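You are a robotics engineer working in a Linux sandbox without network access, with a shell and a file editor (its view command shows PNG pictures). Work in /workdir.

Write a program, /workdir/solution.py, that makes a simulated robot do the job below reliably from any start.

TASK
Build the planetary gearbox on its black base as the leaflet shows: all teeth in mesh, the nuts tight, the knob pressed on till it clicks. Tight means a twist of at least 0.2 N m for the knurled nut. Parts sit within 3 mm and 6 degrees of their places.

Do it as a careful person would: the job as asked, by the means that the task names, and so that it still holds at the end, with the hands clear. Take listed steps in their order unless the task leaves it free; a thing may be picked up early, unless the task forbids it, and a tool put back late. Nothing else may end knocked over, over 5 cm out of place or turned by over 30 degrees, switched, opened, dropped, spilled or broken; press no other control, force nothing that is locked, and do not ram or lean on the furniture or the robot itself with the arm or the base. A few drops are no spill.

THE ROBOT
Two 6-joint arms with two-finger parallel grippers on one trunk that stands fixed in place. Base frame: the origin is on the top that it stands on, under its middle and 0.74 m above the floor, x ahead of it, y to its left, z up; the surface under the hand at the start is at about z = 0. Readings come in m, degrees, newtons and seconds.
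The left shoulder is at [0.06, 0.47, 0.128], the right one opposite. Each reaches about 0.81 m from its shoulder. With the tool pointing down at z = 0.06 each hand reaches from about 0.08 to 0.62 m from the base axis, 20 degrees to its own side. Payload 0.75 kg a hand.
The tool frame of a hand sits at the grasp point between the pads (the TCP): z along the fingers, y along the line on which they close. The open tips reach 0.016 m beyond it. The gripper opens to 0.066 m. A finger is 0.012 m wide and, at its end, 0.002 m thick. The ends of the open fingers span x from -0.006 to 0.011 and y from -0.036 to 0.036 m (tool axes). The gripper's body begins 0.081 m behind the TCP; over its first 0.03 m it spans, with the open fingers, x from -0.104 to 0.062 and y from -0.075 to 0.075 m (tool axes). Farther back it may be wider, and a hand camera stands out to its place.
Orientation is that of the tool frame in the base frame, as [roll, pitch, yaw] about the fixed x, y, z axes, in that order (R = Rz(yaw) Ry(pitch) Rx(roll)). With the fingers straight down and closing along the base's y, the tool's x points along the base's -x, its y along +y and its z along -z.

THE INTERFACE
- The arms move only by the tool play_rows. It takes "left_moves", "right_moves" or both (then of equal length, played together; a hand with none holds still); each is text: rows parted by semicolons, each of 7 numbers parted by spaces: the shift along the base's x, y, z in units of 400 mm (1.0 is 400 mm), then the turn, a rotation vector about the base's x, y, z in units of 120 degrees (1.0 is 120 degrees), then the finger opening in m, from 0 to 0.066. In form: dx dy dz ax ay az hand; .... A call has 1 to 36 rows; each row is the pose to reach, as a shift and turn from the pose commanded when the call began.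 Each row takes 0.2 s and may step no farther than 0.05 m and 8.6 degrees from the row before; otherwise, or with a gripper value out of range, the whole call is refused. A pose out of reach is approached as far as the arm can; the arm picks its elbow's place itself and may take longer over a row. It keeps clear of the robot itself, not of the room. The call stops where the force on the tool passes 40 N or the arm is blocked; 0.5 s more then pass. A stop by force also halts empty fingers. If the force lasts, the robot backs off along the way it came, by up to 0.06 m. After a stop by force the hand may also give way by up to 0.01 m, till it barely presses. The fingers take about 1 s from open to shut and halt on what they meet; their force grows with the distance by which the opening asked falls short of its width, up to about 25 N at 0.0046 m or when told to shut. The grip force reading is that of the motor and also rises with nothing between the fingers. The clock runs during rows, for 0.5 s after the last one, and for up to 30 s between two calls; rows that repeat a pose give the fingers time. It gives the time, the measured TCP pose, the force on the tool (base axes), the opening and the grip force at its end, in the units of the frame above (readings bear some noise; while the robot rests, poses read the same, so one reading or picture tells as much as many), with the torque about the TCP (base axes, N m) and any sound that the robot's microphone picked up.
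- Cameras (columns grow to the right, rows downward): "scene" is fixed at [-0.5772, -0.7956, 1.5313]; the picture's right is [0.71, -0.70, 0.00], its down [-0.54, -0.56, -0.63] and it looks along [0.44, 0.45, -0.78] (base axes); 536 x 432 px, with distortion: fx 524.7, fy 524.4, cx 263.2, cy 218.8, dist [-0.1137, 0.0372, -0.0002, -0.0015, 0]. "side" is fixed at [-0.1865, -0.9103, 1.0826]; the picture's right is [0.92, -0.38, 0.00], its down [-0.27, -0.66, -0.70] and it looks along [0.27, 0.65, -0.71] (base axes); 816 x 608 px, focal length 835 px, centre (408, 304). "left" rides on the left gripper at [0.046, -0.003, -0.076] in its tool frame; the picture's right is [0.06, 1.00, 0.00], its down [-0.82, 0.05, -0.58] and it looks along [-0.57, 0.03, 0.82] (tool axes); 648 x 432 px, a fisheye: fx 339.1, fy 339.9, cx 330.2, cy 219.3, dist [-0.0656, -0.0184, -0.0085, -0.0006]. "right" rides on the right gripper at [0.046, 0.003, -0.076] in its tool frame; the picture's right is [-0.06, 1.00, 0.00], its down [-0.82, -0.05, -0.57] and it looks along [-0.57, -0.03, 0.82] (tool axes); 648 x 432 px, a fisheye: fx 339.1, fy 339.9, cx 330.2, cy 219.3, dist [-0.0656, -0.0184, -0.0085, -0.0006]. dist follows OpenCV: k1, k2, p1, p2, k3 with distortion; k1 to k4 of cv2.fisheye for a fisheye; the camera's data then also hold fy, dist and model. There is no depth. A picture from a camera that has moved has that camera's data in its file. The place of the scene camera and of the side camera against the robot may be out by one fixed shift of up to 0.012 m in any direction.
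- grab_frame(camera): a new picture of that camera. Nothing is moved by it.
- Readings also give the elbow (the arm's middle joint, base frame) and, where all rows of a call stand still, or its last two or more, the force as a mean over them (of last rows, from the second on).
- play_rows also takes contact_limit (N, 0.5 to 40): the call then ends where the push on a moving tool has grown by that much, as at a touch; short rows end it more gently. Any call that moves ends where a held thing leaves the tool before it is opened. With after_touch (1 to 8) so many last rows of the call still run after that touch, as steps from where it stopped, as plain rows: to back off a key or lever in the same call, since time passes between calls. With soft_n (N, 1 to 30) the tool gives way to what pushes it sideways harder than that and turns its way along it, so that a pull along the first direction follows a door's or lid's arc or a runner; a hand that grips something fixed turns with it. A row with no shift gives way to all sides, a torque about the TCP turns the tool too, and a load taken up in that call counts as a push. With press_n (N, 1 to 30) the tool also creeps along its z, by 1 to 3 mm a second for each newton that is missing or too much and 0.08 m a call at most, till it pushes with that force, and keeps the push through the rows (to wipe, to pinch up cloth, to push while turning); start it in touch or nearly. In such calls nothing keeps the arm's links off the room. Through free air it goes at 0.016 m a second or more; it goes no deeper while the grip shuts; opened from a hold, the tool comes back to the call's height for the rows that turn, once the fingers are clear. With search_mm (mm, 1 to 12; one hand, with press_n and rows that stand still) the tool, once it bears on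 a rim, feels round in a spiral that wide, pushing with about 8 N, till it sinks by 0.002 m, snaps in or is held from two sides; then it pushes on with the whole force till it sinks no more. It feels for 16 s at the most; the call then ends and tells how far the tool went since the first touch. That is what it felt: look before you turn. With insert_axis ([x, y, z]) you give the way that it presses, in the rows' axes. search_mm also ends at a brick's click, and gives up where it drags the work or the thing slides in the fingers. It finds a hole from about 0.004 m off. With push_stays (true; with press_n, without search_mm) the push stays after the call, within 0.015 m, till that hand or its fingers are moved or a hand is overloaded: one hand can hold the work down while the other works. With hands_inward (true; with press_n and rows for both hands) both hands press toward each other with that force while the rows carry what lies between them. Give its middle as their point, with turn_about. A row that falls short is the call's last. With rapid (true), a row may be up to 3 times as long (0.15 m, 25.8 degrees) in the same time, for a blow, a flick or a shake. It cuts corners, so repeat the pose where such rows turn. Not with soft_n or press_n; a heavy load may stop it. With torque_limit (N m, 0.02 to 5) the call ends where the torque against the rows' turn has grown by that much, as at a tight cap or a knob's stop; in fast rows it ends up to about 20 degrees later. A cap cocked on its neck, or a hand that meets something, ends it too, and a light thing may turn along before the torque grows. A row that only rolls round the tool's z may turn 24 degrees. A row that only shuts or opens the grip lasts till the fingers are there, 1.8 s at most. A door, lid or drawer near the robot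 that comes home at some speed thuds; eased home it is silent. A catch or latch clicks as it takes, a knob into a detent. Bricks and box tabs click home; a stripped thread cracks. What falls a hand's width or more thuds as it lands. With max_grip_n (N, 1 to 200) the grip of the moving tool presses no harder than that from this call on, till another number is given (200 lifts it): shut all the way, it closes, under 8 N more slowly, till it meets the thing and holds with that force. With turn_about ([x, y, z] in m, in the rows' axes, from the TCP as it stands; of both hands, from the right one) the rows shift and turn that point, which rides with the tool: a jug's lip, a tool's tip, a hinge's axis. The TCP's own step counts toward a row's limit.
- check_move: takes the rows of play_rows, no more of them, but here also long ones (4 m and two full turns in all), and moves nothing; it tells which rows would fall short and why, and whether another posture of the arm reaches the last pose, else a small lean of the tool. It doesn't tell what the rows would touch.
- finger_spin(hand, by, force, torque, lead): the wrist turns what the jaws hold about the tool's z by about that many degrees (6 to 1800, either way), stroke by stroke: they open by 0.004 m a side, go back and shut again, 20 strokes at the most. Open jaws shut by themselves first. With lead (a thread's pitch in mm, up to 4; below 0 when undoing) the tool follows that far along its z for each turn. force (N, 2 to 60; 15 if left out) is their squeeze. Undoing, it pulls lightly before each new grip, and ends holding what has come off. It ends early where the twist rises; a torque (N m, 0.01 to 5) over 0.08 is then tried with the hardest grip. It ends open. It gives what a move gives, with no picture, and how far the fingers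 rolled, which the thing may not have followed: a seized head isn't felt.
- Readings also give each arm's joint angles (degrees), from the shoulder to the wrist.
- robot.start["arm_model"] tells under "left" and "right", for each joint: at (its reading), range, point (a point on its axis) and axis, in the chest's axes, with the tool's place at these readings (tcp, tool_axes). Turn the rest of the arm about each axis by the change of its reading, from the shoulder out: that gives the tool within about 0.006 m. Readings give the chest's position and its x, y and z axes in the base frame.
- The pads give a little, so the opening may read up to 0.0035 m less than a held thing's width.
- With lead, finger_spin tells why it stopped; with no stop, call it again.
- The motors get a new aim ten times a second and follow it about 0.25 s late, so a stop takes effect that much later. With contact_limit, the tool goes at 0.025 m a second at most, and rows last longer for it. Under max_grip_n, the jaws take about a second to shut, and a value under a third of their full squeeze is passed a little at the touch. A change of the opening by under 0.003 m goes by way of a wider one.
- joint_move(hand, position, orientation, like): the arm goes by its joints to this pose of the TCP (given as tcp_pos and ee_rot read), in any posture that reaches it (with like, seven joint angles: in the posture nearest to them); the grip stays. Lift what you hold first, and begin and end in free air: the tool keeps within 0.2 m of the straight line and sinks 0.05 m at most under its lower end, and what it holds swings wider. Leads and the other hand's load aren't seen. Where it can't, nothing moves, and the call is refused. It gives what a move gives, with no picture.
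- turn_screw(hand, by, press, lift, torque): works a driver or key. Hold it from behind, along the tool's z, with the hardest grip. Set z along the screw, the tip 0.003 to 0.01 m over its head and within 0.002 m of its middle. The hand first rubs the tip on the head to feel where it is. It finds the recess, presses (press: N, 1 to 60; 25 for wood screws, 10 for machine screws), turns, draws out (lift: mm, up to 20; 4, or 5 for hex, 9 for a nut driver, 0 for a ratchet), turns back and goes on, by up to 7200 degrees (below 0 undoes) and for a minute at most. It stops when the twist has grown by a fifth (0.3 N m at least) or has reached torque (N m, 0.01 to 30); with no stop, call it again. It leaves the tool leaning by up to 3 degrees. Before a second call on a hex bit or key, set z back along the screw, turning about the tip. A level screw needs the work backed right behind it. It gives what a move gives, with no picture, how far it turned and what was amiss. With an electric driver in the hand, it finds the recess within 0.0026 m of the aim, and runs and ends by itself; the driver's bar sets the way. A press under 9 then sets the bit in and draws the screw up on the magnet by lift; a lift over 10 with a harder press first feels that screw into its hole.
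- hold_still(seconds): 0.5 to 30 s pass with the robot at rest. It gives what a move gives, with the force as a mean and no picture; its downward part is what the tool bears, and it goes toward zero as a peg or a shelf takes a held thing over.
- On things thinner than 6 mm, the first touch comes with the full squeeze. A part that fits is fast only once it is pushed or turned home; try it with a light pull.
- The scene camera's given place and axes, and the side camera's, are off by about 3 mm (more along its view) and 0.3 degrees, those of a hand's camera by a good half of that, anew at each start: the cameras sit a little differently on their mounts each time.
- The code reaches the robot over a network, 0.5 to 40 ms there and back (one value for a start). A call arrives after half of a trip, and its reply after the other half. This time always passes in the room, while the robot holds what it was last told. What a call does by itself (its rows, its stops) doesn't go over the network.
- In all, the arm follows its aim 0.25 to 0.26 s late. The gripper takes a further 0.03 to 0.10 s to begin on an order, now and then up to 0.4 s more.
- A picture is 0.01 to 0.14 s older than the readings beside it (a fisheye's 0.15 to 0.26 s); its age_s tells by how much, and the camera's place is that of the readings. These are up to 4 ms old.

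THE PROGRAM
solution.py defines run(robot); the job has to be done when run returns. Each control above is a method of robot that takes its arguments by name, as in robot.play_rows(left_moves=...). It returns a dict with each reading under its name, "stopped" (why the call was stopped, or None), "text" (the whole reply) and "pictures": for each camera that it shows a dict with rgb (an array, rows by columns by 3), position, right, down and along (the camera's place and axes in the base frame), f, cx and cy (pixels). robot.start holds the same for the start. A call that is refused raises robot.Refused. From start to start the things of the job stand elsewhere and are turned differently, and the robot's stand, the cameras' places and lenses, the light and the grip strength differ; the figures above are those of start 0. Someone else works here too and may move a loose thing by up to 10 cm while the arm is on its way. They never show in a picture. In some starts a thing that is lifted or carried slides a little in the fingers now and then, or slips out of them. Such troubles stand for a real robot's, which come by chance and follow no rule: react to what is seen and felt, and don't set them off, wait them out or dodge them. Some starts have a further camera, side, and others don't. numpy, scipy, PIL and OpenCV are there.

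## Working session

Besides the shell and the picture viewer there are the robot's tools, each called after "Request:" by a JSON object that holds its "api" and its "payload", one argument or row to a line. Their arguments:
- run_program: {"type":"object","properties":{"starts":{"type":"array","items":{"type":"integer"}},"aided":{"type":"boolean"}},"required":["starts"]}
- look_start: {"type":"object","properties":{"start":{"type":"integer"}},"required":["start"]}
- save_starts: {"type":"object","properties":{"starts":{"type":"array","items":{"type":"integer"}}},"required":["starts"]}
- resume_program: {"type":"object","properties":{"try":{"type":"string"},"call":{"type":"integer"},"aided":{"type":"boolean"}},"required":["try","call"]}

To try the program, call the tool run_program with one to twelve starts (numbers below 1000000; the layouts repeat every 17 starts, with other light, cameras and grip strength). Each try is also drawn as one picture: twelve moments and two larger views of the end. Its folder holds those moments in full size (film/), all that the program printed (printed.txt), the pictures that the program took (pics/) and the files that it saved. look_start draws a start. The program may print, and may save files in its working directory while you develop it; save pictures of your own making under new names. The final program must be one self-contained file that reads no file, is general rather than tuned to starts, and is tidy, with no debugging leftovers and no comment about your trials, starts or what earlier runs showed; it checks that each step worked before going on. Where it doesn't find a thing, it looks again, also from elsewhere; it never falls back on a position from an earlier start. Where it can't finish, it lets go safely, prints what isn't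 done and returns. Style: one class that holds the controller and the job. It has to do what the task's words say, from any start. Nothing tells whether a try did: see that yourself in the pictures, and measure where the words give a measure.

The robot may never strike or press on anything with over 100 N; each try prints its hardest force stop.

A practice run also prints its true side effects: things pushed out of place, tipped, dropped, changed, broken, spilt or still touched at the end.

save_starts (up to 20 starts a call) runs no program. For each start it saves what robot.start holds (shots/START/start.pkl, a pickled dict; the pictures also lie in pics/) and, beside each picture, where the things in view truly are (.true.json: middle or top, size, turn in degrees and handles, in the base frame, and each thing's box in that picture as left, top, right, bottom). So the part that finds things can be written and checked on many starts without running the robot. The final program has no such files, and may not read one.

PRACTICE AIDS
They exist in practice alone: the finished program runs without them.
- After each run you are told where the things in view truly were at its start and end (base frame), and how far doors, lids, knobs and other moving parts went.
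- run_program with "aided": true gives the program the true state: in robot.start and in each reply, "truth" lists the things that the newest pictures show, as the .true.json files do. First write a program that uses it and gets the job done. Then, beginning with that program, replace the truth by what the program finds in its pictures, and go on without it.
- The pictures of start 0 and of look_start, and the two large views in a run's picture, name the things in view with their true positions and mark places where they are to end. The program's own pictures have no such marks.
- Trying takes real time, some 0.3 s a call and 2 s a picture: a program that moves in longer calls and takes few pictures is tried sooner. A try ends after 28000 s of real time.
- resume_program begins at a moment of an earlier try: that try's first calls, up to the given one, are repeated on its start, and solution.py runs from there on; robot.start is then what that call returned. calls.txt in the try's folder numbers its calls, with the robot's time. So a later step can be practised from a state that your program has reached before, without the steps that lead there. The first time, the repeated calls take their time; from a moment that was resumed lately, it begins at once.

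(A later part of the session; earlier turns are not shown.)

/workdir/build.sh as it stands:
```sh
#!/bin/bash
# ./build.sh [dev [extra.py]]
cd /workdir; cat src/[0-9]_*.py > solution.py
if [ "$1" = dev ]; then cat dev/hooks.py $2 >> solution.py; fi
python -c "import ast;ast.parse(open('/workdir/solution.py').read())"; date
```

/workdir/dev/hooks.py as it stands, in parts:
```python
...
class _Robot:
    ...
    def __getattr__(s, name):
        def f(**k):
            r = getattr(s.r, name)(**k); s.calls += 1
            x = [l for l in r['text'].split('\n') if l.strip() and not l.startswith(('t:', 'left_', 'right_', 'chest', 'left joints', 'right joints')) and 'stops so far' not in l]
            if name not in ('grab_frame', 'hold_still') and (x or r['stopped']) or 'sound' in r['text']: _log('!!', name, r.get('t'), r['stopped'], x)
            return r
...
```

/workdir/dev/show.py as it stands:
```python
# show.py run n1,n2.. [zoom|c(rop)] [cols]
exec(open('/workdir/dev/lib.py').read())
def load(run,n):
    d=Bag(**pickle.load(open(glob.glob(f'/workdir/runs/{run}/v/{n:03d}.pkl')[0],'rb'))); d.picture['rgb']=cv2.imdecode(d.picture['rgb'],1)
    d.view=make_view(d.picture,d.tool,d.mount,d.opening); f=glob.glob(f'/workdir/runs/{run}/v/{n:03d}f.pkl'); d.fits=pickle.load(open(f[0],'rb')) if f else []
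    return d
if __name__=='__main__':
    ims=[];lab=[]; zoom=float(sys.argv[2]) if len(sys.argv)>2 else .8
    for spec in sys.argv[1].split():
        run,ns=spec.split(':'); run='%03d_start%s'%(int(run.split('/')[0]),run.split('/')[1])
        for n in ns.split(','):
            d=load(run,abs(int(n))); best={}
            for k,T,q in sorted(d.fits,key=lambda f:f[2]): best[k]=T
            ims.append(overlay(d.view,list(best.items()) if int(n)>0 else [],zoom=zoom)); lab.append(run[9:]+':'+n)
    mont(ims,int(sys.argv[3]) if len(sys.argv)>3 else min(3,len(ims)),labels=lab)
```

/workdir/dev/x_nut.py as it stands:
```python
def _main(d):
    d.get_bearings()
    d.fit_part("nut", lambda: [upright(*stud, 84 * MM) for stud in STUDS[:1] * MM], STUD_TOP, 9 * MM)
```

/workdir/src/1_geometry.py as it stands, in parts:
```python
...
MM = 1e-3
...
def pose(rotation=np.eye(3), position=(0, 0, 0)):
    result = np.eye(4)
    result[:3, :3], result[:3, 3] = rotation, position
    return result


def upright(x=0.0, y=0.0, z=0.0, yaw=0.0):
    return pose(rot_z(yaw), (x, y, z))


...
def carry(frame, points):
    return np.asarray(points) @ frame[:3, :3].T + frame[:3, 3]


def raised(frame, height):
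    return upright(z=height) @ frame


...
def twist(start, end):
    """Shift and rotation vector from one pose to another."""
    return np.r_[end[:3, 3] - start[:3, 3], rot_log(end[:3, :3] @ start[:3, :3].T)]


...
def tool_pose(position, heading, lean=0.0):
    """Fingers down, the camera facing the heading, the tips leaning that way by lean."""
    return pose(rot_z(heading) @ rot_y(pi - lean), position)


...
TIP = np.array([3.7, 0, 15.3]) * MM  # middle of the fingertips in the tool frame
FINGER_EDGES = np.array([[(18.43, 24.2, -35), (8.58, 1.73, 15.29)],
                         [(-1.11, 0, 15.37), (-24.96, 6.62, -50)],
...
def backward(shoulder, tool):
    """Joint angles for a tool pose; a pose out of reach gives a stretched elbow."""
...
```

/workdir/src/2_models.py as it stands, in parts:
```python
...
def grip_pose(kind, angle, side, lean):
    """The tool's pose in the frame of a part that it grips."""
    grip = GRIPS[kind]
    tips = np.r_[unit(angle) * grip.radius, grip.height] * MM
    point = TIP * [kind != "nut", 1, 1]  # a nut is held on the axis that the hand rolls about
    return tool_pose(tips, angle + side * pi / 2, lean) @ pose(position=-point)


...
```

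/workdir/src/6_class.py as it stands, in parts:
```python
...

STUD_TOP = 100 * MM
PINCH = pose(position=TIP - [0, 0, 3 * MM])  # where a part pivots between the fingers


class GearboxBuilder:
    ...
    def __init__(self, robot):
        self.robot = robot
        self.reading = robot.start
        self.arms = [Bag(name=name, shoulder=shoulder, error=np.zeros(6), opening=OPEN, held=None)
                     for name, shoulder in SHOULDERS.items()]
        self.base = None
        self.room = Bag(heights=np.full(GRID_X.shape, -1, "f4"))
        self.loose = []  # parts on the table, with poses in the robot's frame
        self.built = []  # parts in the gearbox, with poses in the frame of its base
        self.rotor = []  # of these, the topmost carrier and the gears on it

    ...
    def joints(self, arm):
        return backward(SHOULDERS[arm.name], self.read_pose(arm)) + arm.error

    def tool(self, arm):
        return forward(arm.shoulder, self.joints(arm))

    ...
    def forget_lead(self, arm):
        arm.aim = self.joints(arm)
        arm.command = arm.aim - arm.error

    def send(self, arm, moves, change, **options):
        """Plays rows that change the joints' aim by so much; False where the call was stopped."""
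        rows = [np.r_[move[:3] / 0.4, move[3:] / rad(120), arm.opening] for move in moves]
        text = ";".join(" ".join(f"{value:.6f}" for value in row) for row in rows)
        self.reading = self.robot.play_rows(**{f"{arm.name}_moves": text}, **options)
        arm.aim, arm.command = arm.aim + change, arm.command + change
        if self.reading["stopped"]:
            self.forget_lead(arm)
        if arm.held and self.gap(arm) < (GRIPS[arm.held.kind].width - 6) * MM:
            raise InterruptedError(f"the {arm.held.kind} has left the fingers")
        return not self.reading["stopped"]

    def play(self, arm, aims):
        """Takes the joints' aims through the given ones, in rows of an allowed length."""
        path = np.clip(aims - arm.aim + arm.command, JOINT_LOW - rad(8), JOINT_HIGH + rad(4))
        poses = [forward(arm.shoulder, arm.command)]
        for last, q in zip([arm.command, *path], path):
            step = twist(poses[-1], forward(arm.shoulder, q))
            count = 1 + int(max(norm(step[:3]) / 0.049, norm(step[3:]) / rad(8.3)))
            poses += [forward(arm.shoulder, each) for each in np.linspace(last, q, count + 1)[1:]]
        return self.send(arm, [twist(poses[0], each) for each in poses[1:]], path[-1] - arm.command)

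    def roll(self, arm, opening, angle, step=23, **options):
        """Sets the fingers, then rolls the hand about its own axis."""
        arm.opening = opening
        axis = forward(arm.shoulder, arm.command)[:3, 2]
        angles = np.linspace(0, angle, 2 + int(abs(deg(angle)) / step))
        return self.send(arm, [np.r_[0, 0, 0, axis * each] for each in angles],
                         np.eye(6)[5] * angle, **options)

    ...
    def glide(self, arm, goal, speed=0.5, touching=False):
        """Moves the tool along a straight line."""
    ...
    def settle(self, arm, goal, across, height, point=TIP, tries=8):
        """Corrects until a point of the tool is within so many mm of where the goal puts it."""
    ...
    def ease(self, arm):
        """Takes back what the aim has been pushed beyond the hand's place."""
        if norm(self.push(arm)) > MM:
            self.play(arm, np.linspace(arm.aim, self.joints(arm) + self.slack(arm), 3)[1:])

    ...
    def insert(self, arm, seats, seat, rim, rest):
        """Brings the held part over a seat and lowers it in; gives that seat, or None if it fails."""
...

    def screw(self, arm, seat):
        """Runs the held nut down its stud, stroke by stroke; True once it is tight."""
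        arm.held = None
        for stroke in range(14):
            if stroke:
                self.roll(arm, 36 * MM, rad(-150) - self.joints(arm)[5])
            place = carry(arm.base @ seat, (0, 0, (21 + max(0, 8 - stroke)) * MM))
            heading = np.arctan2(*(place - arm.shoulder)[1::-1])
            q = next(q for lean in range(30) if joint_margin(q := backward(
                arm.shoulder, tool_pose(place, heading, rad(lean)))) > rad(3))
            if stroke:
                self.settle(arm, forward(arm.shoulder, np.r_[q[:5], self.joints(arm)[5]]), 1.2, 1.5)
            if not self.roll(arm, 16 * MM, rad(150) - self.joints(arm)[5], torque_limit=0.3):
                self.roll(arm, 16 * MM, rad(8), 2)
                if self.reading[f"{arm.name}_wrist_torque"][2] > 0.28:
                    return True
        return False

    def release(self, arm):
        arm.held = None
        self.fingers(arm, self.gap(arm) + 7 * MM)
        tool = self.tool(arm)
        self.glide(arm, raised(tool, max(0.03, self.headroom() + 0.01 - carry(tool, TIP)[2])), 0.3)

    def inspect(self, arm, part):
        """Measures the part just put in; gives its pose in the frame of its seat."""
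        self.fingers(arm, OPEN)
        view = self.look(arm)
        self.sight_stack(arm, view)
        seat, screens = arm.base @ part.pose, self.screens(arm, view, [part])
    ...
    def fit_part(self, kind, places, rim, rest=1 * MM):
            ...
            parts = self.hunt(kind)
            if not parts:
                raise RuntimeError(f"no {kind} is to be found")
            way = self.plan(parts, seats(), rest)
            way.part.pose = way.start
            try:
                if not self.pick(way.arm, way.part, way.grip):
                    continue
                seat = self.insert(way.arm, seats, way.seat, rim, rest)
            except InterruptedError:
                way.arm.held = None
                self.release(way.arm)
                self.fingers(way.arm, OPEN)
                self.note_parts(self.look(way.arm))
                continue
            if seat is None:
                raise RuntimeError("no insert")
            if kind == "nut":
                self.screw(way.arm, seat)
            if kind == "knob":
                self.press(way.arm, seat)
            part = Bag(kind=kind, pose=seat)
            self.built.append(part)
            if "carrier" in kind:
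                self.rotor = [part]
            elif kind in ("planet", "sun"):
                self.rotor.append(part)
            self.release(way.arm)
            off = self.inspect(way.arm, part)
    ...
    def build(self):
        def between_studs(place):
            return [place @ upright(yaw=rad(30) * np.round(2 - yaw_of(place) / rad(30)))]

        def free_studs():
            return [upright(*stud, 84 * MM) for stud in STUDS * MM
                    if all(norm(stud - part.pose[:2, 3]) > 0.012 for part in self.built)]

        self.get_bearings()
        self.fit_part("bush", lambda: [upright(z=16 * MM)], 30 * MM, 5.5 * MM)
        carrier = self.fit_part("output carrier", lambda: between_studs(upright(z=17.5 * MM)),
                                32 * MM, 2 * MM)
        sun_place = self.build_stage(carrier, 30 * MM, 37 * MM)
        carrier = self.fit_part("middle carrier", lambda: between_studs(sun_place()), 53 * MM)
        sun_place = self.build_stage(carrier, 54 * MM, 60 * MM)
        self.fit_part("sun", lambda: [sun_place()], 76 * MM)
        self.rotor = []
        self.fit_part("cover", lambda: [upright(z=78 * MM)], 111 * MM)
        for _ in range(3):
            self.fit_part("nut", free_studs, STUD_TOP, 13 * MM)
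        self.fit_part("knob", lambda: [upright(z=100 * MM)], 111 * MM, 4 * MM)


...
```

View /workdir/start0/pics/000_side.png

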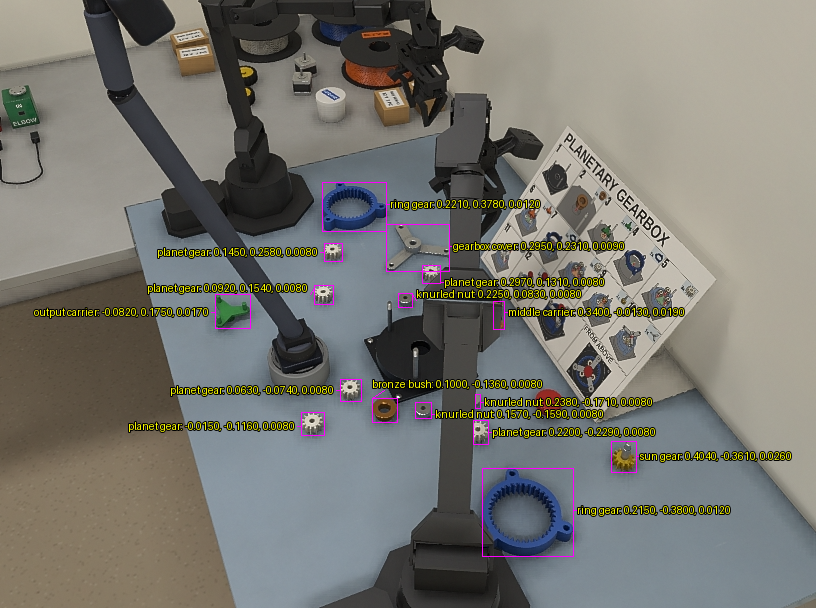

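```bash
cd /workdir && python - <<'E'
import re
s=open('src/6_class.py').read()
a=s.index('    def screw(self'); b=s.index('    def release(self')
s=s[:a]+'''    def screw(self, arm, seat):
        """Runs the held nut down its stud; True once two strokes running end on its twist."""
        tips = carry(arm.base @ seat, (0, 0, 5.5 * MM))
        heading = np.arctan2(*(tips - arm.shoulder)[1::-1])
        stances = [tool_pose(tips, heading, rad(lean)) for lean in range(25)]
        stance = next(each for each in stances
                      if backward(arm.shoulder, each @ pose(position=-NUT_TIP))[2] > rad(45))
        arm.held, stops = None, 0
        self.roll(arm, 16 * MM, rad(150) - self.joints(arm)[5], torque_limit=TIGHT)
        for _ in range(14):
            first, last, step = (-30, 30, 6) if stops else (-150, 150, 23)
            self.roll(arm, 38 * MM, rad(first) - self.joints(arm)[5])
            self.settle(arm, stance @ upright(yaw=rad(first)) @ pose(position=-NUT_TIP), 1.5, 2.5)
            self.play(arm, [self.joints(arm)])
            free = self.roll(arm, 16 * MM, rad(last - first), step, torque_limit=TIGHT)
            stops = 0 if free else stops + 1
            if stops == 2:
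                return True
        return False

    def press(self, arm):
        """Pushes down harder and harder; True once a click is heard."""
        for _ in range(6):
            if self.clicked or not self.glide(arm, raised(self.tool(arm), -6 * MM), 0.2, True):
                break
        self.ease(arm)
        return self.clicked

'''+s[b:]
s=s.replace('self.press(way.arm, seat)','self.press(way.arm)')
s=s.replace('''        if self.reading["stopped"]:
            self.forget_lead(arm)
''','''        self.clicked |= "click" in self.reading["text"]
        if self.reading["stopped"]:
            self.forget_lead(arm)
''')
s=s.replace('''        self.rotor = []  # of these''','''        self.clicked = False
        self.rotor = []  # of these''')
s=s.replace('''                seat = self.insert(way.arm''','''                self.clicked = False
                seat = self.insert(way.arm''')
s=s.replace('STUD_TOP, 13 * MM','STUD_TOP, 9 * MM')
s=s.replace('STUD_TOP = 100 * MM\n','STUD_TOP = 100 * MM\nTIGHT = 0.3  # N m\n')
s=s.replace('path = np.clip(aims - arm.aim','path = np.clip(np.array(aims) - arm.aim')
open('src/6_class.py','w').write(s)
s=open('src/2_models.py').read()
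s=s.replace('''    point = TIP * [kind != "nut", 1, 1]  # a nut is held on the axis that the hand rolls about
''','''    point = NUT_TIP if kind == "nut" else TIP
''')
open('src/2_models.py','w').write(s)
s=open('src/1_geometry.py').read()
s=s.replace('''FINGER_EDGES =''','''NUT_TIP = np.array([2.2, 0, 15.3]) * MM  # a nut is held nearer the axis that the hand rolls about
FINGER_EDGES =''',1)
open('src/1_geometry.py','w').write(s)
E
cat >> dev/hooks.py <<'E'
def _resume(d, path):
    vars(d).update(_pk.loads(path))
E
./build.sh dev
```

```text
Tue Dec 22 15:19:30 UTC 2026
```

Request:
{"api": "run_program", "payload": {
  "starts": [12,5,0,6]
}}

```text
start 12: the program ran to its end; ended at 710 s after 573 calls; force stops 0; side effects: pg planet2 is still touched; picture: runs/015_start12/film.png
truly, at the start (base frame, m): bronze bush middle [0.282, 0.074, 0.008], turned 171.0 degrees; output carrier middle [0.123, 0.158, 0.017], turned -76.0 degrees; middle carrier middle [0.458, -0.144, 0.019], turned -52.0 degrees; planet gear middle [0.177, 0.324, 0.008], turned -89.0 degrees; planet gear middle [0.187, 0.011, 0.008], turned 154.0 degrees; planet gear middle [0.497, -0.016, 0.008], turned 178.0 degrees; planet gear middle [0.145, -0.343, 0.008], turned 178.0 degrees; planet gear middle [0.125, -0.075, 0.008], turned -15.0 degrees; planet gear middle [0.21, -0.414, 0.008], turned -36.0 degrees; ring gear middle [0.375, 0.39, 0.012], turned -141.0 degrees; ring gear middle [0.399, -0.324, 0.012], turned -152.0 degrees; sun gear middle [0.069, -0.186, 0.026], turned 21.0 degrees; gearbox cover middle [0.436, 0.169, 0.009], turned -16.0 degrees; knurled nut middle [0.37, 0.045, 0.008], turned -94.0 degrees; knurled nut middle [0.267, -0.185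, 0.008], turned -87.0 degrees; knurled nut middle [0.655, -0.289, 0.008], turned 126.0 degrees
truly, at the end (base frame, m): bronze bush middle [0.348, -0.05, 0.024], turned 122.0 degrees; output carrier middle [0.352, -0.044, 0.035], turned 59.0 degrees; middle carrier middle [0.351, -0.057, 0.055], turned -62.0 degrees; planet gear middle [0.318, -0.049, 0.067], turned 138.0 degrees; planet gear middle [0.362, -0.077, 0.045], turned 17.0 degrees; planet gear middle [0.363, -0.024, 0.085], turned -158.0 degrees; planet gear middle [0.361, -0.077, 0.067], turned -98.0 degrees; planet gear middle [0.363, -0.025, 0.045], turned -43.0 degrees; planet gear middle [0.318, -0.05, 0.045], turned -44.0 degrees; ring gear middle [0.357, -0.05, 0.066], turned -90.0 degrees; ring gear middle [0.357, -0.05, 0.042], turned -90.0 degrees; sun gear middle [0.069, -0.186, 0.026], turned 21.0 degrees; gearbox cover middle [0.436, 0.169, 0.009], turned -16.0 degrees; knurled nut middle [0.37, 0.045, 0.008], turned -94.0 degrees; knurled nut middle [0.267, -0.185, 0.008], turned -87.0 degrees; knurled nut middle [0.655, -0.289, 0.008], turned 126.0 degrees
r = f(s, *a, **k)
             ~^^^^^^^^^^^^
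  File "solution.py", line 1307, in fit_part
    raise RuntimeError("no insert")
RuntimeError: no insert

built 10 real 1381 cpu 36

start 5: the program ran to its end; ended at 725 s after 564 calls; force stops 2, the hardest at 59 N; side effects: none; picture: runs/015_start5/film.png
truly, at the start (base frame, m): bronze bush middle [0.269, 0.159, 0.008], turned -174.0 degrees; output carrier middle [0.179, -0.131, 0.017], turned 25.0 degrees; middle carrier middle [0.432, -0.182, 0.019], turned 72.0 degrees; planet gear middle [0.238, 0.007, 0.008], turned 140.0 degrees; planet gear middle [0.465, -0.011, 0.008], turned 76.0 degrees; planet gear middle [0.185, 0.37, 0.008], turned 137.0 degrees; planet gear middle [0.099, -0.313, 0.008], turned 124.0 degrees; planet gear middle [0.094, -0.223, 0.008], turned 70.0 degrees; planet gear middle [0.323, -0.178, 0.008], turned 126.0 degrees; ring gear middle [0.47, 0.302, 0.012], turned -106.0 degrees; ring gear middle [0.407, -0.33, 0.012], turned -167.0 degrees; sun gear middle [0.263, -0.271, 0.026], turned -110.0 degrees; gearbox cover middle [0.433, 0.195, 0.009], turned 28.0 degrees; knurled nut middle [0.434, 0.075, 0.008], turned 93.0 degrees; knurled nut middle [0.528, -0.34, 0.008], turned 146.0 degrees; knurled nut middle [0.186, -0.208, 0.008], turned -5.0 degrees
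truly, at the end (base frame, m): bronze bush middle [0.348, -0.05, 0.024], turned 150.0 degrees; output carrier middle [0.351, -0.043, 0.035], turned 61.0 degrees; middle carrier middle [0.35, -0.041, 0.055], turned 62.0 degrees; planet gear middle [0.361, -0.022, 0.067], turned -175.0 degrees; planet gear middle [0.362, -0.073, 0.067], turned 98.0 degrees; planet gear middle [0.182, 0.372, 0.008], turned 138.0 degrees; planet gear middle [0.362, -0.023, 0.045], turned 99.0 degrees; planet gear middle [0.363, -0.075, 0.045], turned -76.0 degrees; planet gear middle [0.318, -0.049, 0.045], turned 79.0 degrees; ring gear middle [0.343, -0.058, 0.066], turned 150.0 degrees; ring gear middle [0.358, -0.05, 0.042], turned -90.0 degrees; sun gear middle [0.263, -0.271, 0.026], turned -110.0 degrees; gearbox cover middle [0.433, 0.195, 0.009], turned 28.0 degrees; knurled nut middle [0.434, 0.075, 0.008], turned 93.0 degrees; knurled nut middle [0.528, -0.34, 0.008], turned 146.0 degrees; knurled nut middle [0.186, -0.208, 0.008], turned -5.0 degrees
^^^^^^^^^
  File "solution.py", line 1323, in fit_part
    raise RuntimeError(f"the {kind} would not go in")
RuntimeError: the planet would not go in

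built 10 real 686 cpu 42

start 0: the program ran to its end; ended at 1141 s after 822 calls; force stops 18, the hardest at 59 N; side effects: none; picture: runs/015_start0/film.png
truly, at the start (base frame, m): bronze bush middle [0.1, -0.136, 0.008], turned -148.0 degrees; output carrier middle [-0.082, 0.175, 0.017], turned 107.0 degrees; middle carrier middle [0.34, -0.013, 0.019], turned 155.0 degrees; planet gear middle [0.092, 0.154, 0.008], turned 130.0 degrees; planet gear middle [0.145, 0.258, 0.008], turned -30.0 degrees; planet gear middle [0.297, 0.131, 0.008], turned 176.0 degrees; planet gear middle [0.063, -0.074, 0.008], turned -2.0 degrees; planet gear middle [-0.015, -0.116, 0.008], turned -28.0 degrees; planet gear middle [0.22, -0.229, 0.008], turned 107.0 degrees; ring gear middle [0.221, 0.378, 0.012], turned -1.0 degrees; ring gear middle [0.215, -0.38, 0.012], turned -15.0 degrees; sun gear middle [0.404, -0.361, 0.026], turned 142.0 degrees; gearbox cover middle [0.295, 0.231, 0.009], turned -1.0 degrees; knurled nut middle [0.238, -0.171, 0.008], turned 25.0 degrees; knurled nut middle [0.225, 0.083, 0.008], turned 148.0 degrees; knurled nut middle [0.157, -0.159, 0.008], turned 2.0 degrees
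truly, at the end (base frame, m): bronze bush middle [0.198, -0.05, 0.024], turned -133.0 degrees; output carrier middle [0.19, -0.05, 0.035], turned 180.0 degrees; middle carrier middle [0.19, -0.049, 0.055], turned 180.0 degrees; planet gear middle [0.213, -0.023, 0.067], turned 103.0 degrees; planet gear middle [0.213, -0.075, 0.045], turned -17.0 degrees; planet gear middle [0.168, -0.049, 0.045], turned -134.0 degrees; planet gear middle [0.168, -0.05, 0.067], turned 75.0 degrees; planet gear middle [0.213, -0.075, 0.067], turned -167.0 degrees; planet gear middle [0.213, -0.024, 0.045], turned 105.0 degrees; ring gear middle [0.208, -0.05, 0.066], turned -90.0 degrees; ring gear middle [0.193, -0.041, 0.042], turned 30.0 degrees; sun gear middle [0.198, -0.05, 0.084], turned 122.0 degrees; gearbox cover middle [0.19, -0.036, 0.087], turned 30.0 degrees; knurled nut middle [0.166, -0.106, 0.092], turned -22.0 degrees; knurled nut middle [0.165, 0.006, 0.092], turned 134.0 degrees; knurled nut middle [0.263, -0.05, 0.092], turned -20.0 degrees
built 17 real 1504 cpu 46

start 6: the program ran to its end; ended at 328 s after 278 calls; force stops 0; side effects: pg bush is still touched; picture: runs/015_start6/film.png
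truly, at the start (base frame, m): bronze bush middle [0.431, 0.095, 0.008], turned 105.0 degrees; output carrier middle [0.159, 0.192, 0.017], turned -34.0 degrees; middle carrier middle [0.352, -0.132, 0.019], turned 87.0 degrees; planet gear middle [0.221, 0.047, 0.008], turned -110.0 degrees; planet gear middle [0.245, 0.112, 0.008], turned 27.0 degrees; planet gear middle [0.158, 0.362, 0.008], turned 17.0 degrees; planet gear middle [0.117, -0.184, 0.008], turned 54.0 degrees; planet gear middle [0.113, -0.1, 0.008], turned 168.0 degrees; planet gear middle [0.067, -0.298, 0.008], turned -29.0 degrees; ring gear middle [0.366, 0.454, 0.012], turned -50.0 degrees; ring gear middle [0.342, -0.288, 0.012], turned -82.0 degrees; sun gear middle [0.513, 0.015, 0.026], turned -11.0 degrees; gearbox cover middle [0.461, 0.234, 0.009], turned -9.0 degrees; knurled nut middle [0.204, -0.066, 0.008], turned 22.0 degrees; knurled nut middle [0.467, -0.05, 0.008], turned -88.0 degrees; knurled nut middle [0.501, -0.196, 0.008], turned 164.0 degrees
truly, at the end (base frame, m): bronze bush middle [0.348, -0.001, 0.035], turned -165.0 degrees; output carrier middle [0.159, 0.192, 0.017], turned -34.0 degrees; middle carrier middle [0.352, -0.132, 0.019], turned 87.0 degrees; planet gear middle [0.221, 0.047, 0.008], turned -110.0 degrees; planet gear middle [0.245, 0.112, 0.008], turned 27.0 degrees; planet gear middle [0.158, 0.362, 0.008], turned 17.0 degrees; planet gear middle [0.117, -0.184, 0.008], turned 54.0 degrees; planet gear middle [0.113, -0.1, 0.008], turned 168.0 degrees; planet gear middle [0.067, -0.298, 0.008], turned -29.0 degrees; ring gear middle [0.366, 0.454, 0.012], turned -50.0 degrees; ring gear middle [0.342, -0.288, 0.012], turned -82.0 degrees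; sun gear middle [0.513, 0.015, 0.026], turned -11.0 degrees; gearbox cover middle [0.461, 0.234, 0.009], turned -9.0 degrees; knurled nut middle [0.204, -0.066, 0.008], turned 22.0 degrees; knurled nut middle [0.467, -0.05, 0.008], turned -88.0 degrees; knurled nut middle [0.501, -0.196, 0.008], turned 164.0 degrees
r = f(s, *a, **k)
             ~^^^^^^^^^^^^
  File "solution.py", line 1307, in fit_part
    raise RuntimeError("no insert")
RuntimeError: no insert

built 0 real 291 cpu 16
```

```bash
cd /workdir && cat > dev/brief.sh <<'E'
#!/bin/bash
# one line per part
for f in "$@"; do echo "== $f"; awk '
function out(){ if(k!="") printf "%s t%s c%s lean%s picks%d lowers%d stops%d %s %s\n",k,t,c,lean,p,l,st,ins,x }
/^ fit_part/{out(); k=$4; t=substr($2,3); c=substr($3,3); p=0;l=0;st=0;ins="";x="";lean=""}
/=plan/{for(i=1;i<=NF;i++) if($i=="lean") lean=lean" "substr($2,1,1)$(i+1)}
/^ *pick t/{p++} /^ *lower t/{l++} /force on the tool passed/{st++} /!!INT/{x=x" INT"} /out of reach/{x=x" OOR"} /thud/{x=x" THUD"} /^ *put_down t/{x=x" DOWN"} /^ *tamp t/{x=x" TAMP"}
/=screw|=press/{x=x" "$1$2}
/=inspect/{$1="";ins=$0}
/Error/{x=x" "$0}
END{out()}' $f/dev.txt; done
E
chmod +x dev/brief.sh; dev/brief.sh runs/015_*
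```

```text
== runs/015_start0
bush t66 c57 lean r0 picks1 lowers1 stops0  #7 q0.79/342 [0.2 0.1 -0.1]r[-0.1 -0.2 0.1] 
output t117 c95 lean l0 picks1 lowers1 stops0  #14 q0.70/491 [-0.1 -0.0 0.9]r[0.1 0.3 0.0] 
ring t172 c138 lean r0 picks1 lowers1 stops0  #20 q0.64/991 [0.0 -0.0 0.4]r[0.1 0.2 -0.1] 
planet t215 c172 lean r0 picks1 lowers1 stops0  #27 q0.74/406 [0.3 -0.9 1.6]r[0.9 0.3 0.5] 
planet t250 c204 lean l0 picks1 lowers1 stops0  #34 q0.75/373 [-0.0 -0.5 1.3]r[0.8 0.1 0.8] 
planet t295 c240 lean l16 picks1 lowers2 stops0  #44 q0.73/417 [0.3 -0.8 1.2]r[1.2 0.5 -0.2] 
middle t364 c300 lean r0 picks1 lowers1 stops0  #51 q0.60/525 [-0.0 -0.1 -0.8]r[-0.4 -0.1 -0.0] 
ring t414 c340 lean l0 picks1 lowers1 stops0  #57 q0.67/1332 [0.1 -0.0 0.2]r[-0.1 -0.3 -0.0] 
planet t454 c370 lean l0 picks1 lowers1 stops0  #64 q0.76/443 [0.0 -0.5 0.2]r[-0.0 0.2 0.6] 
planet t489 c401 lean r-8 picks1 lowers1 stops0  #71 q0.69/394 [0.2 -0.3 0.8]r[0.1 -0.8 -0.3] 
planet t541 c437 lean l0 picks1 lowers1 stops0  #78 q0.73/402 [0.3 -0.5 0.3]r[0.8 0.3 1.7] 
sun t590 c475 lean r0 picks1 lowers1 stops0  #85 q0.60/404 [-0.1 0.4 1.6]r[0.2 0.1 0.6] 
cover t631 c508 lean l0 picks1 lowers1 stops0  #91 q0.64/923 [-0.0 0.2 0.1]r[0.8 0.5 0.0] 
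nut t673 c542 lean r0 picks1 lowers1 stops0  #98 q0.54/191 [0.3 0.2 -0.7]r[-0.6 0.3 -0.4]  =screw[37]True
nut t791 c612 lean l0 picks1 lowers1 stops18  #105 q0.53/198 [-0.1 -0.1 0.2]r[0.0 -0.2 0.3]  =screw[70]True
nut t978 c716 lean r8 picks1 lowers1 stops0  #111 q0.48/174 [-0.0 0.3 -0.6]r[-0.5 -0.0 -0.0]  =screw[34]True
knob t1100 c786 lean r0 picks1 lowers1 stops0  #117 q0.55/217 [0.2 -0.4 0.4]r[0.8 0.1 -0.4]  =press[7]False
== runs/015_start12
bush t64 c54 lean r8 picks1 lowers1 stops0  #7 q0.83/376 [-0.1 0.1 0.2]r[0.5 -0.1 0.1] 
output t116 c91 lean l-8 picks1 lowers1 stops0  #14 q0.67/448 [-0.1 -0.2 1.0]r[-1.2 0.5 0.0] 
ring t168 c133 lean r0 picks1 lowers1 stops0  #20 q0.59/968 [0.1 0.1 0.5]r[-0.2 -0.1 0.2] 
planet t216 c170 lean r0 picks1 lowers1 stops0  #27 q0.69/400 [-0.0 -0.4 2.6]r[1.2 0.0 -1.5] 
planet t256 c203 lean r0 picks1 lowers1 stops0  #34 q0.73/425 [0.2 -0.7 2.1]r[1.3 -0.0 -0.7] 
planet t303 c241 lean r0 picks1 lowers1 stops0  #41 q0.73/362 [-0.2 -0.1 2.7]r[0.7 -0.2 -1.1] 
middle t341 c274 lean r0 picks1 lowers1 stops0  #48 q0.56/494 [0.0 -0.0 -1.0]r[-0.3 -0.0 0.0] 
ring t381 c308 lean l0 picks1 lowers1 stops0  #54 q0.60/1071 [-0.1 0.1 0.1]r[0.1 0.1 -0.1] 
planet t423 c341 lean r-24 picks1 lowers1 stops0  #61 q0.67/396 [-0.2 -0.4 1.5]r[0.2 0.1 3.0] 
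planet t468 c378 lean l-24 picks1 lowers1 stops0  #68 q0.69/407 [-0.2 -0.4 0.7]r[-0.2 -1.0 -1.3] 
planet t521 c417 lean l24 picks1 lowers5 stops0       raise RuntimeError("no insert") RuntimeError: no insert
== runs/015_start5
bush t62 c54 lean l16 picks1 lowers1 stops0  #7 q0.78/357 [-0.1 0.1 -0.3]r[-0.0 -0.0 -0.1] 
output t162 c131 lean r0 picks1 lowers1 stops0  #14 q0.63/451 [-0.1 0.0 1.5]r[-0.6 0.5 -0.1] 
ring t204 c166 lean r0 picks1 lowers1 stops0  #20 q0.53/888 [0.2 -0.1 0.4]r[-0.4 -0.2 0.0] 
planet t248 c200 lean r0 picks1 lowers1 stops0  #27 q0.63/379 [0.2 -0.6 2.6]r[1.2 0.2 0.7] 
planet t284 c229 lean r0 picks1 lowers1 stops0  #34 q0.68/391 [-0.1 -1.4 2.0]r[1.6 -0.2 0.1] 
planet t332 c268 lean r0 picks1 lowers1 stops0  #41 q0.71/367 [-0.1 -0.4 2.4]r[1.0 -0.3 -0.2] 
middle t371 c302 lean r0 picks1 lowers1 stops0  #48 q0.56/495 [0.0 0.0 -0.5]r[1.0 -0.3 -0.1] 
ring t404 c331 lean l8 picks1 lowers1 stops0  #54 q0.65/1194 [0.2 0.0 0.2]r[0.0 -0.3 -0.1] 
planet t456 c372 lean r32 picks1 lowers1 stops0  #61 q0.58/399 [0.8 -0.9 -1.0]r[2.5 1.1 -1.0] 
planet t502 c409 lean l24 l24 l24 picks3 lowers1 stops2  #74 q0.71/475 [0.2 -0.5 0.2]r[1.3 0.4 -2.8]  OOR OOR OOR OOR OOR OOR OOR OOR OOR OOR OOR OOR OOR OOR OOR INT OOR OOR OOR OOR OOR OOR OOR OOR OOR OOR OOR INT
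planet t635 c512 lean r0 r0 r-16 r0 picks4 lowers0 stops0       raise RuntimeError(f"the {kind} would not go in") RuntimeError: the planet would not go in
== runs/015_start6
bush t63 c54 lean l0 picks1 lowers5 stops0       raise RuntimeError("no insert") RuntimeError: no insert
```

View /workdir/runs/015_start0/film.png

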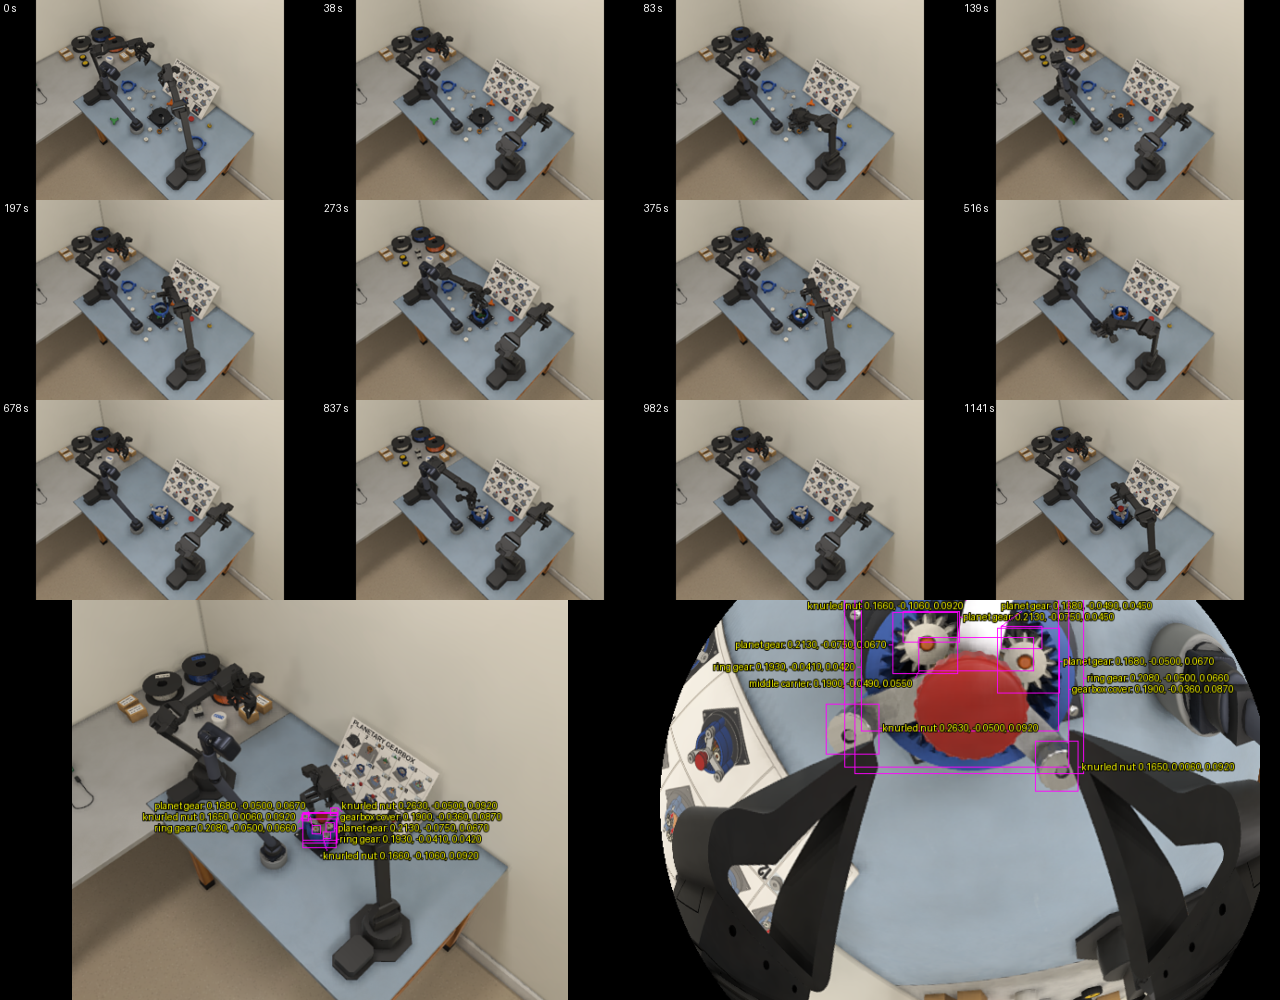

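```bash
cd /workdir && sed -i "s/_log('!!', name, r.get('t'), r\['stopped'\], x)/_log('!!', name, r.get('t'), x)/" dev/hooks.py; f=runs/015_start0/dev.txt; awk '/fit_part t=1100/,0' $f | cut -c1-150; echo; awk '/fit_part t=791/,/fit_part t=978/' $f | awk '/screw t/,0' | sed 's/stopped in row \([0-9]*\) ([a-z]* hand): the \([a-z]*\).*/STOP \1 \2/' | cut -c1-150 | head -24
```

```text
 fit_part t=1100 c=786 knob
  =plan right cost 0 from [347.2 -233.8] lean 0 q [ 39  13 111   0  55  -5] -> [70 17 83  0 78 -3]
  pick t=1100 c=786 right knob
   =sight_loose #112 q0.54/189 [-1.1 1.1 1.0]r[-0.0 0.0 7.7] z1.0
   =sight_loose #113 q0.48/196 [-0.4 -0.2 1.1]r[0.0 0.0 -0.3] z2.1
   =settle[4] True (1,1.2) [0.4 0.8 1.0]r[0.0 -0.0 -0.3]
   =fingers[1] 32.6 -> 39.5 24.6N
   =sight_held #114 q0.54/161 [-0.0 -0.0 0.1]r[-0.1 0.8 0.7] gap 39.5
  =pick[15] True
  insert t=1117 c=801 right
   =sight_held #115 q0.53/156 [0.3 0.2 -0.3]r[-0.1 -0.2 -0.7] gap 39.5
   =sight_stack #115 q0.60/1163 [0.4 -0.2 -0.7]r[-0.0 -0.2 0.1] part [1.7 4.4 126.4] tilt 0.7
   lower t=1120 c=804 right
    . [0.6 0.5 15.7] p [-0.1 -0.1 -0.1] F [5.0 10.8 3.3]
    . [-0.6 0.6 11.2] p [-0.3 0.1 -0.0] F [-1.3 -5.6 0.4]
    . [-0.4 0.1 7.8] p [0.1 -0.0 -0.0] F [2.4 6.7 3.4]
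    . [-0.4 -0.0 2.1] p [0.1 -0.0 -0.3] F [-0.4 -0.6 3.3]
   =sight_held #116 q0.53/163 [0.1 -0.0 -0.1]r[0.3 -0.6 1.8] gap 39.5
   =sight_stack #116 q0.61/1145 [-0.2 -0.0 0.2]r[-0.0 0.0 -0.1] part [-0.1 -0.0 101.7] tilt 0.2
  =insert[9] True
  press t=1126 c=810 right
   !! play_rows 1128.0 None ['heard: snap']
  =press[7] False
  inspect t=1138 c=819 right knob
   =sight_stack #117 q0.63/1246 [-0.1 -0.1 0.1]r[-0.3 0.2 0.1]
  =inspect[3] #117 q0.55/217 [0.2 -0.4 0.4]r[0.8 0.1 -0.4]

  screw t=825 c=641 left
   =roll[1] 151 True [174.7 5.4 110.7] ax[0.5 0.1] q5 149.0 gap 24.8 T[0.24, 0.15, 0.05] F[-1.3, 6.8, 4.8] []
   =roll[1] -299 True [175.4 2.5 109.6] ax[0.6 -0.7] q5 -148.4 gap 38.5 T[-0.08, -0.09, -0.03] F[-1.0, 1.3, 0.9] []
   =roll[1] 300 True [173.5 6.8 100.8] ax[0.0 0.3] q5 148.3 gap 23.3 T[-0.56, 0.11, 0.04] F[0.7, -4.4, 0.3] []
   =roll[1] -298 True [174.5 8.3 101.1] ax[0.1 0.6] q5 -148.6 gap 38.6 T[-0.04, 0.03, -0.03] F[1.7, -7.7, -0.1] []
   =roll[1] 300 True [175.1 5.2 105.8] ax[-0.1 -0.2] q5 149.4 gap 23.2 T[-0.36, 0.1, 0.05] F[-1.0, 1.4, 0.1] []
   =roll[1] -299 True [176.9 5.5 106.0] ax[0.2 -0.2] q5 -148.2 gap 38.0 T[0.33, 0.05, -0.02] F[2.6, -7.1, 1.7] []
   =roll[1] 300 True [176.4 4.1 105.4] ax[0.1 -0.6] q5 147.9 gap 23.2 T[0.39, 0.07, 0.01] F[1.2, -6.2, 0.1] []
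   =roll[1] -298 True [177.1 6.1 105.0] ax[0.1 -0.1] q5 -148.2 gap 38.2 T[0.02, 0.04, 0.05] F[1.8, -5.4, 0.7] []
   =roll[1] 300 True [175.0 5.3 104.8] ax[-0.2 -0.4] q5 148.5 gap 24.9 T[-0.38, -0.06, 0.02] F[-1.8, -0.2, -0.6] []
   =roll[1] -299 True [177.2 6.9 104.7] ax[-0.0 -0.1] q5 -148.7 gap 37.8 T[0.13, 0.05, -0.02] F[0.6, -4.3, 0.1] []
   =roll[1] 300 True [174.4 5.7 104.0] ax[-0.3 -0.2] q5 149.7 gap 23.4 T[-0.34, 0.11, 0.05] F[-0.8, -5.7, 2.9] []
   =roll[1] -300 True [177.5 7.1 104.3] ax[-0.2 -0.0] q5 -148.3 gap 38.6 T[0.28, 0.11, 0.0] F[1.2, -6.9, 1.8] []
   =roll[1] 300 True [175.5 4.9 103.2] ax[0.0 -0.4] q5 148.0 gap 23.1 T[-0.38, 0.09, 0.09] F[-0.6, -2.7, 0.1] []
   =roll[1] -298 True [177.2 7.6 103.6] ax[0.2 0.3] q5 -148.3 gap 37.9 T[-0.11, -0.05, 0.01] F[0.3, -1.4, -1.5] []
   !! play_rows 899.7 STOP 15 torque
   =roll[1] 300 False [192.6 3.1 106.3] ax[2.0 -1.5] q5 127.0 gap 17.0 T[-0.23, -0.14, 0.02] F[-2.6, 2.8, -4.0] []
   !! play_rows 902.3 STOP 8 force
   =roll[1] -157 False [196.2 21.7 108.2] ax[2.4 3.7] q5 16.6 gap 39.7 T[0.28, 0.11, 0.0] F[-0.1, -1.1, 0.9] []
   !! play_rows 905.3 STOP 12 force
   !! play_rows 908.0 STOP 11 force
   !! play_rows 909.8 STOP 7 force
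   !! play_rows 911.5 STOP 7 force
   !! play_rows 913.0 STOP 5 force
```

```bash
cd /workdir && f=runs/015_start0/dev.txt; awk '/fit_part t=673/,/fit_part t=791/' $f | awk '/screw t/,0' | sed 's/stopped in row \([0-9]*\) ([a-z]* hand): the \([a-z]*\).*/STOP \1 \2/' | cut -c1-130 | grep -v "gap 3"; awk '/fit_part t=63/,0' runs/015_start6/dev.txt | cut -c1-130 | head -42
```

```text
  screw t=707 c=570 right
   =roll[1] 151 True [168.1 -110.4 112.4] ax[1.5 4.2] q5 149.2 gap 23.2 T[-0.22, -0.04, 0.07] F[-1.1, -2.4, 5.2] []
   =roll[1] 300 True [167.8 -108.5 106.8] ax[0.3 0.4] q5 149.0 gap 23.1 T[-0.37, 0.14, 0.02] F[3.5, 5.6, 2.4] []
   =roll[1] 300 True [168.4 -109.8 107.2] ax[0.1 -0.1] q5 148.0 gap 24.9 T[0.12, -0.1, 0.05] F[2.0, -0.4, -0.6] []
   =roll[1] 300 True [168.6 -110.8 105.7] ax[0.6 0.1] q5 148.6 gap 23.1 T[0.16, -0.22, 0.06] F[1.3, 0.3, 0.2] []
   =roll[1] 300 True [167.9 -108.8 105.4] ax[0.7 0.5] q5 148.7 gap 23.3 T[-0.23, 0.15, 0.0] F[3.4, 7.8, 0.3] []
   =roll[1] 300 True [168.4 -110.0 105.2] ax[0.6 0.3] q5 150.0 gap 24.6 T[0.3, -0.02, 0.02] F[1.4, 0.5, 0.0] []
   =roll[1] 300 True [167.9 -108.5 104.6] ax[0.6 0.7] q5 150.0 gap 23.1 T[-0.27, 0.11, 0.02] F[4.0, 8.9, 0.6] []
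   !! play_rows 775.7 STOP 15 torque
   =roll[1] 300 False [167.0 -108.2 106.2] ax[0.6 0.5] q5 124.4 gap 23.4 T[0.18, -0.01, -0.08] F[-0.5, -1.2, -0.1] []
   !! play_rows 785.7 STOP 6 torque
   =roll[1] 60 False [168.4 -105.4 107.3] ax[0.4 0.7] q5 -11.6 gap 23.7 T[-0.02, -0.02, -0.23] F[-0.8, 0.0, 0.3] []
  =screw[37] True
  inspect t=788 c=609 right nut
   =sight_stack #98 q0.54/2039 [0.5 -0.1 0.7]r[0.1 -0.1 0.2]
  =inspect[3] #98 q0.54/191 [0.3 0.2 -0.7]r[-0.6 0.3 -0.4]
 fit_part t=791 c=612 nut
 fit_part t=63 c=54 bush
  =plan left cost 17 from [426.3 90.3] lean 0 q [-47  40  68   0  70  88] -> [-59  45  54   0  79 -14]
  pick t=63 c=54 left bush
   =sight_loose #1 q0.65/409 [1.0 3.6 1.1]r[-0.0 -0.0 0.6] z1.1
   =sight_loose #2 q0.60/414 [-0.2 0.3 -0.1]r[0.0 0.0 2.6] z1.0
   =settle[3] True (1,1.2) [-0.3 0.4 -1.1]r[0.1 0.1 0.3]
   =fingers[1] 30.0 -> 39.2 29.3N
   =sight_held #3 q0.54/314 [-0.1 0.1 0.3]r[0.2 -1.3 0.0] gap 39.2
  =pick[16] True
  insert t=91 c=70 left
   =sight_held #4 q0.61/361 [0.4 -0.0 0.3]r[-0.2 -0.3 -0.6] gap 39.2
   =sight_stack #4 q0.59/508 [2.0 1.6 0.4]r[-0.5 0.0 -0.2] part [-1.2 -1.7 115.2] tilt 0.6
   =sight_held #5 q0.71/422 [0.4 0.1 -1.4]r[0.2 1.0 0.4] gap 39.2
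   =sight_stack #5 q0.67/552 [0.0 1.0 0.3]r[0.4 -0.1 0.1] part [-1.4 1.2 38.4] tilt 1.3
   lower t=101 c=77 left
    . [0.7 0.1 13.0] p [-0.2 -0.8 6.0] F [13.3 -22.6 -1.4]
    . [0.6 -0.4 10.5] p [-0.8 -0.4 5.5] F [9.9 -15.9 -1.2]
    . [0.4 -0.5 7.6] p [-0.5 -0.5 3.1] F [13.6 -20.5 1.2]
    . [0.3 -0.3 7.5] p [-0.1 -0.2 1.1] F [-11.9 20.6 -1.4]
    . [0.5 -0.4 7.5] p [-0.1 0.2 -0.8] F [-5.6 9.5 2.8]
    . [0.5 -0.4 7.4] p [-0.2 0.4 -2.8] F [-1.2 2.9 9.4]
    . [0.6 -0.4 7.4] p [-0.4 0.6 -4.7] F [6.3 -8.6 16.6]
    . [0.5 -0.5 7.4] p [-0.5 0.9 -6.6] F [5.2 -10.6 16.3]
    . [0.6 -0.5 7.3] p [-0.7 1.1 -8.4] F [5.7 -8.1 18.6]
    . [0.2 -0.5 7.6] p [-1.0 1.5 -2.1] F [7.9 -13.3 3.7]
    . [0.4 -0.4 7.5] p [-0.7 0.6 -2.8] F [-6.6 12.6 2.3]
    . [0.6 -0.3 7.5] p [-0.8 0.8 -4.8] F [-9.2 16.5 1.5]
    . [0.6 -0.3 7.4] p [-0.5 0.8 -6.2] F [-11.0 19.1 4.1]
    . [0.7 -0.4 7.3] p [-0.8 1.1 -8.0] F [0.8 -3.1 16.1]
    . [0.7 -0.4 7.3] p [-1.3 0.4 -8.2] F [-3.8 7.5 12.5]
    . [0.9 -0.4 7.6] p [-0.5 1.0 -2.7] F [7.9 -14.2 7.0]
    . [0.7 -0.6 7.4] p [-0.7 1.2 -4.5] F [6.2 -11.0 16.4]
    . [0.3 -0.5 7.4] p [-0.4 0.7 -5.4] F [-6.2 12.1 6.5]
    . [0.4 -0.4 7.4] p [-0.6 0.8 -7.3] F [-11.8 19.9 5.4]
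    . [0.6 -0.5 7.4] p [-0.9 1.0 -8.9] F [-11.4 19.6 6.0]
    . [0.5 -0.7 7.5] p [-1.5 -0.1 -0.7] F [11.2 -17.0 7.0]
    . [0.4 -0.5 7.5] p [-1.6 -0.0 -2.7] F [-9.7 19.9 0.5]
    . [0.5 -0.5 7.4] p [-1.7 0.1 -4.6] F [-10.7 20.3 2.0]
    . [0.6 -0.5 7.5] p [-1.5 -0.2 -4.3] F [-5.4 9.6 8.1]
    . [0.7 -0.6 7.6] p [-1.0 -0.5 -0.4] F [9.0 -14.1 7.1]
    . [0.6 -0.6 7.4] p [-0.5 0.2 -2.7] F [-6.9 12.1 4.1]
    . [0.7 -0.6 7.4] p [-0.7 0.5 -4.6] F [-5.6 12.7 6.1]
```

```bash
cd /workdir && grep sight runs/015_start6/dev.txt | tail -18 | cut -c1-130; python dev/show.py "15/6:6,-6,14,-14" 2 2
```

```text
   =sight_held #6 q0.66/407 [-0.0 0.0 0.1]r[0.1 1.2 -0.2] gap 39.2
   =sight_stack #6 q0.77/511 [0.1 0.3 -0.0]r[0.0 -0.1 0.1] part [0.4 -0.6 23.5] tilt 1.2
   =sight_held #7 q0.69/422 [0.2 -0.0 -0.2]r[0.0 0.5 -0.0] gap 39.2
   =sight_stack #7 q0.70/632 [0.2 -0.1 0.3]r[-0.3 -0.1 0.0] part [0.7 -1.3 33.9] tilt 2.0
   =sight_held #8 q0.65/403 [-0.1 0.0 0.2]r[-0.2 0.2 0.0] gap 39.2
   =sight_stack #8 q0.78/517 [-0.1 0.3 -0.1]r[0.4 0.2 0.0] part [0.2 -0.0 24.0] tilt 1.0
   =sight_held #9 q0.64/395 [0.1 -0.0 -0.1]r[0.1 0.5 -0.3] gap 39.2
   =sight_stack #9 q0.72/612 [-0.4 -0.2 0.2]r[-0.2 -0.2 -0.0] part [-0.2 0.3 34.9] tilt 0.3
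   =sight_held #10 q0.63/392 [-0.1 0.0 0.2]r[-0.3 -0.6 1.3] gap 39.2
   =sight_stack #10 q0.78/509 [0.4 0.0 -0.1]r[0.2 0.2 -0.0] part [0.2 -0.1 23.7] tilt 1.0
   =sight_held #11 q0.68/406 [0.1 -0.0 -0.5]r[0.2 -1.9 -0.3] gap 39.2
   =sight_stack #11 q0.71/570 [-0.0 -0.0 -0.0]r[0.0 -0.1 -0.0] part [-1.4 0.5 37.4] tilt 2.8
   =sight_held #12 q0.68/398 [-0.2 0.0 0.3]r[-0.0 -0.3 0.1] gap 39.2
   =sight_stack #12 q0.77/509 [-0.1 -0.5 -0.0]r[-0.1 0.1 0.1] part [0.1 0.1 23.7] tilt 0.9
   =sight_held #13 q0.70/403 [-0.6 -0.1 -0.2]r[-0.0 -6.8 -0.1] gap 39.2
   =sight_stack #13 q0.71/557 [-0.2 0.3 0.1]r[0.1 -0.1 -0.0] part [-0.1 1.2 32.2] tilt 6.8
   =sight_held #14 q0.66/382 [-0.2 -0.0 0.3]r[0.1 -0.4 0.5] gap 39.2
   =sight_stack #14 q0.70/616 [0.4 -0.4 -0.4]r[-0.1 0.2 -0.2] part [0.6 0.1 41.0] tilt 0.8
```

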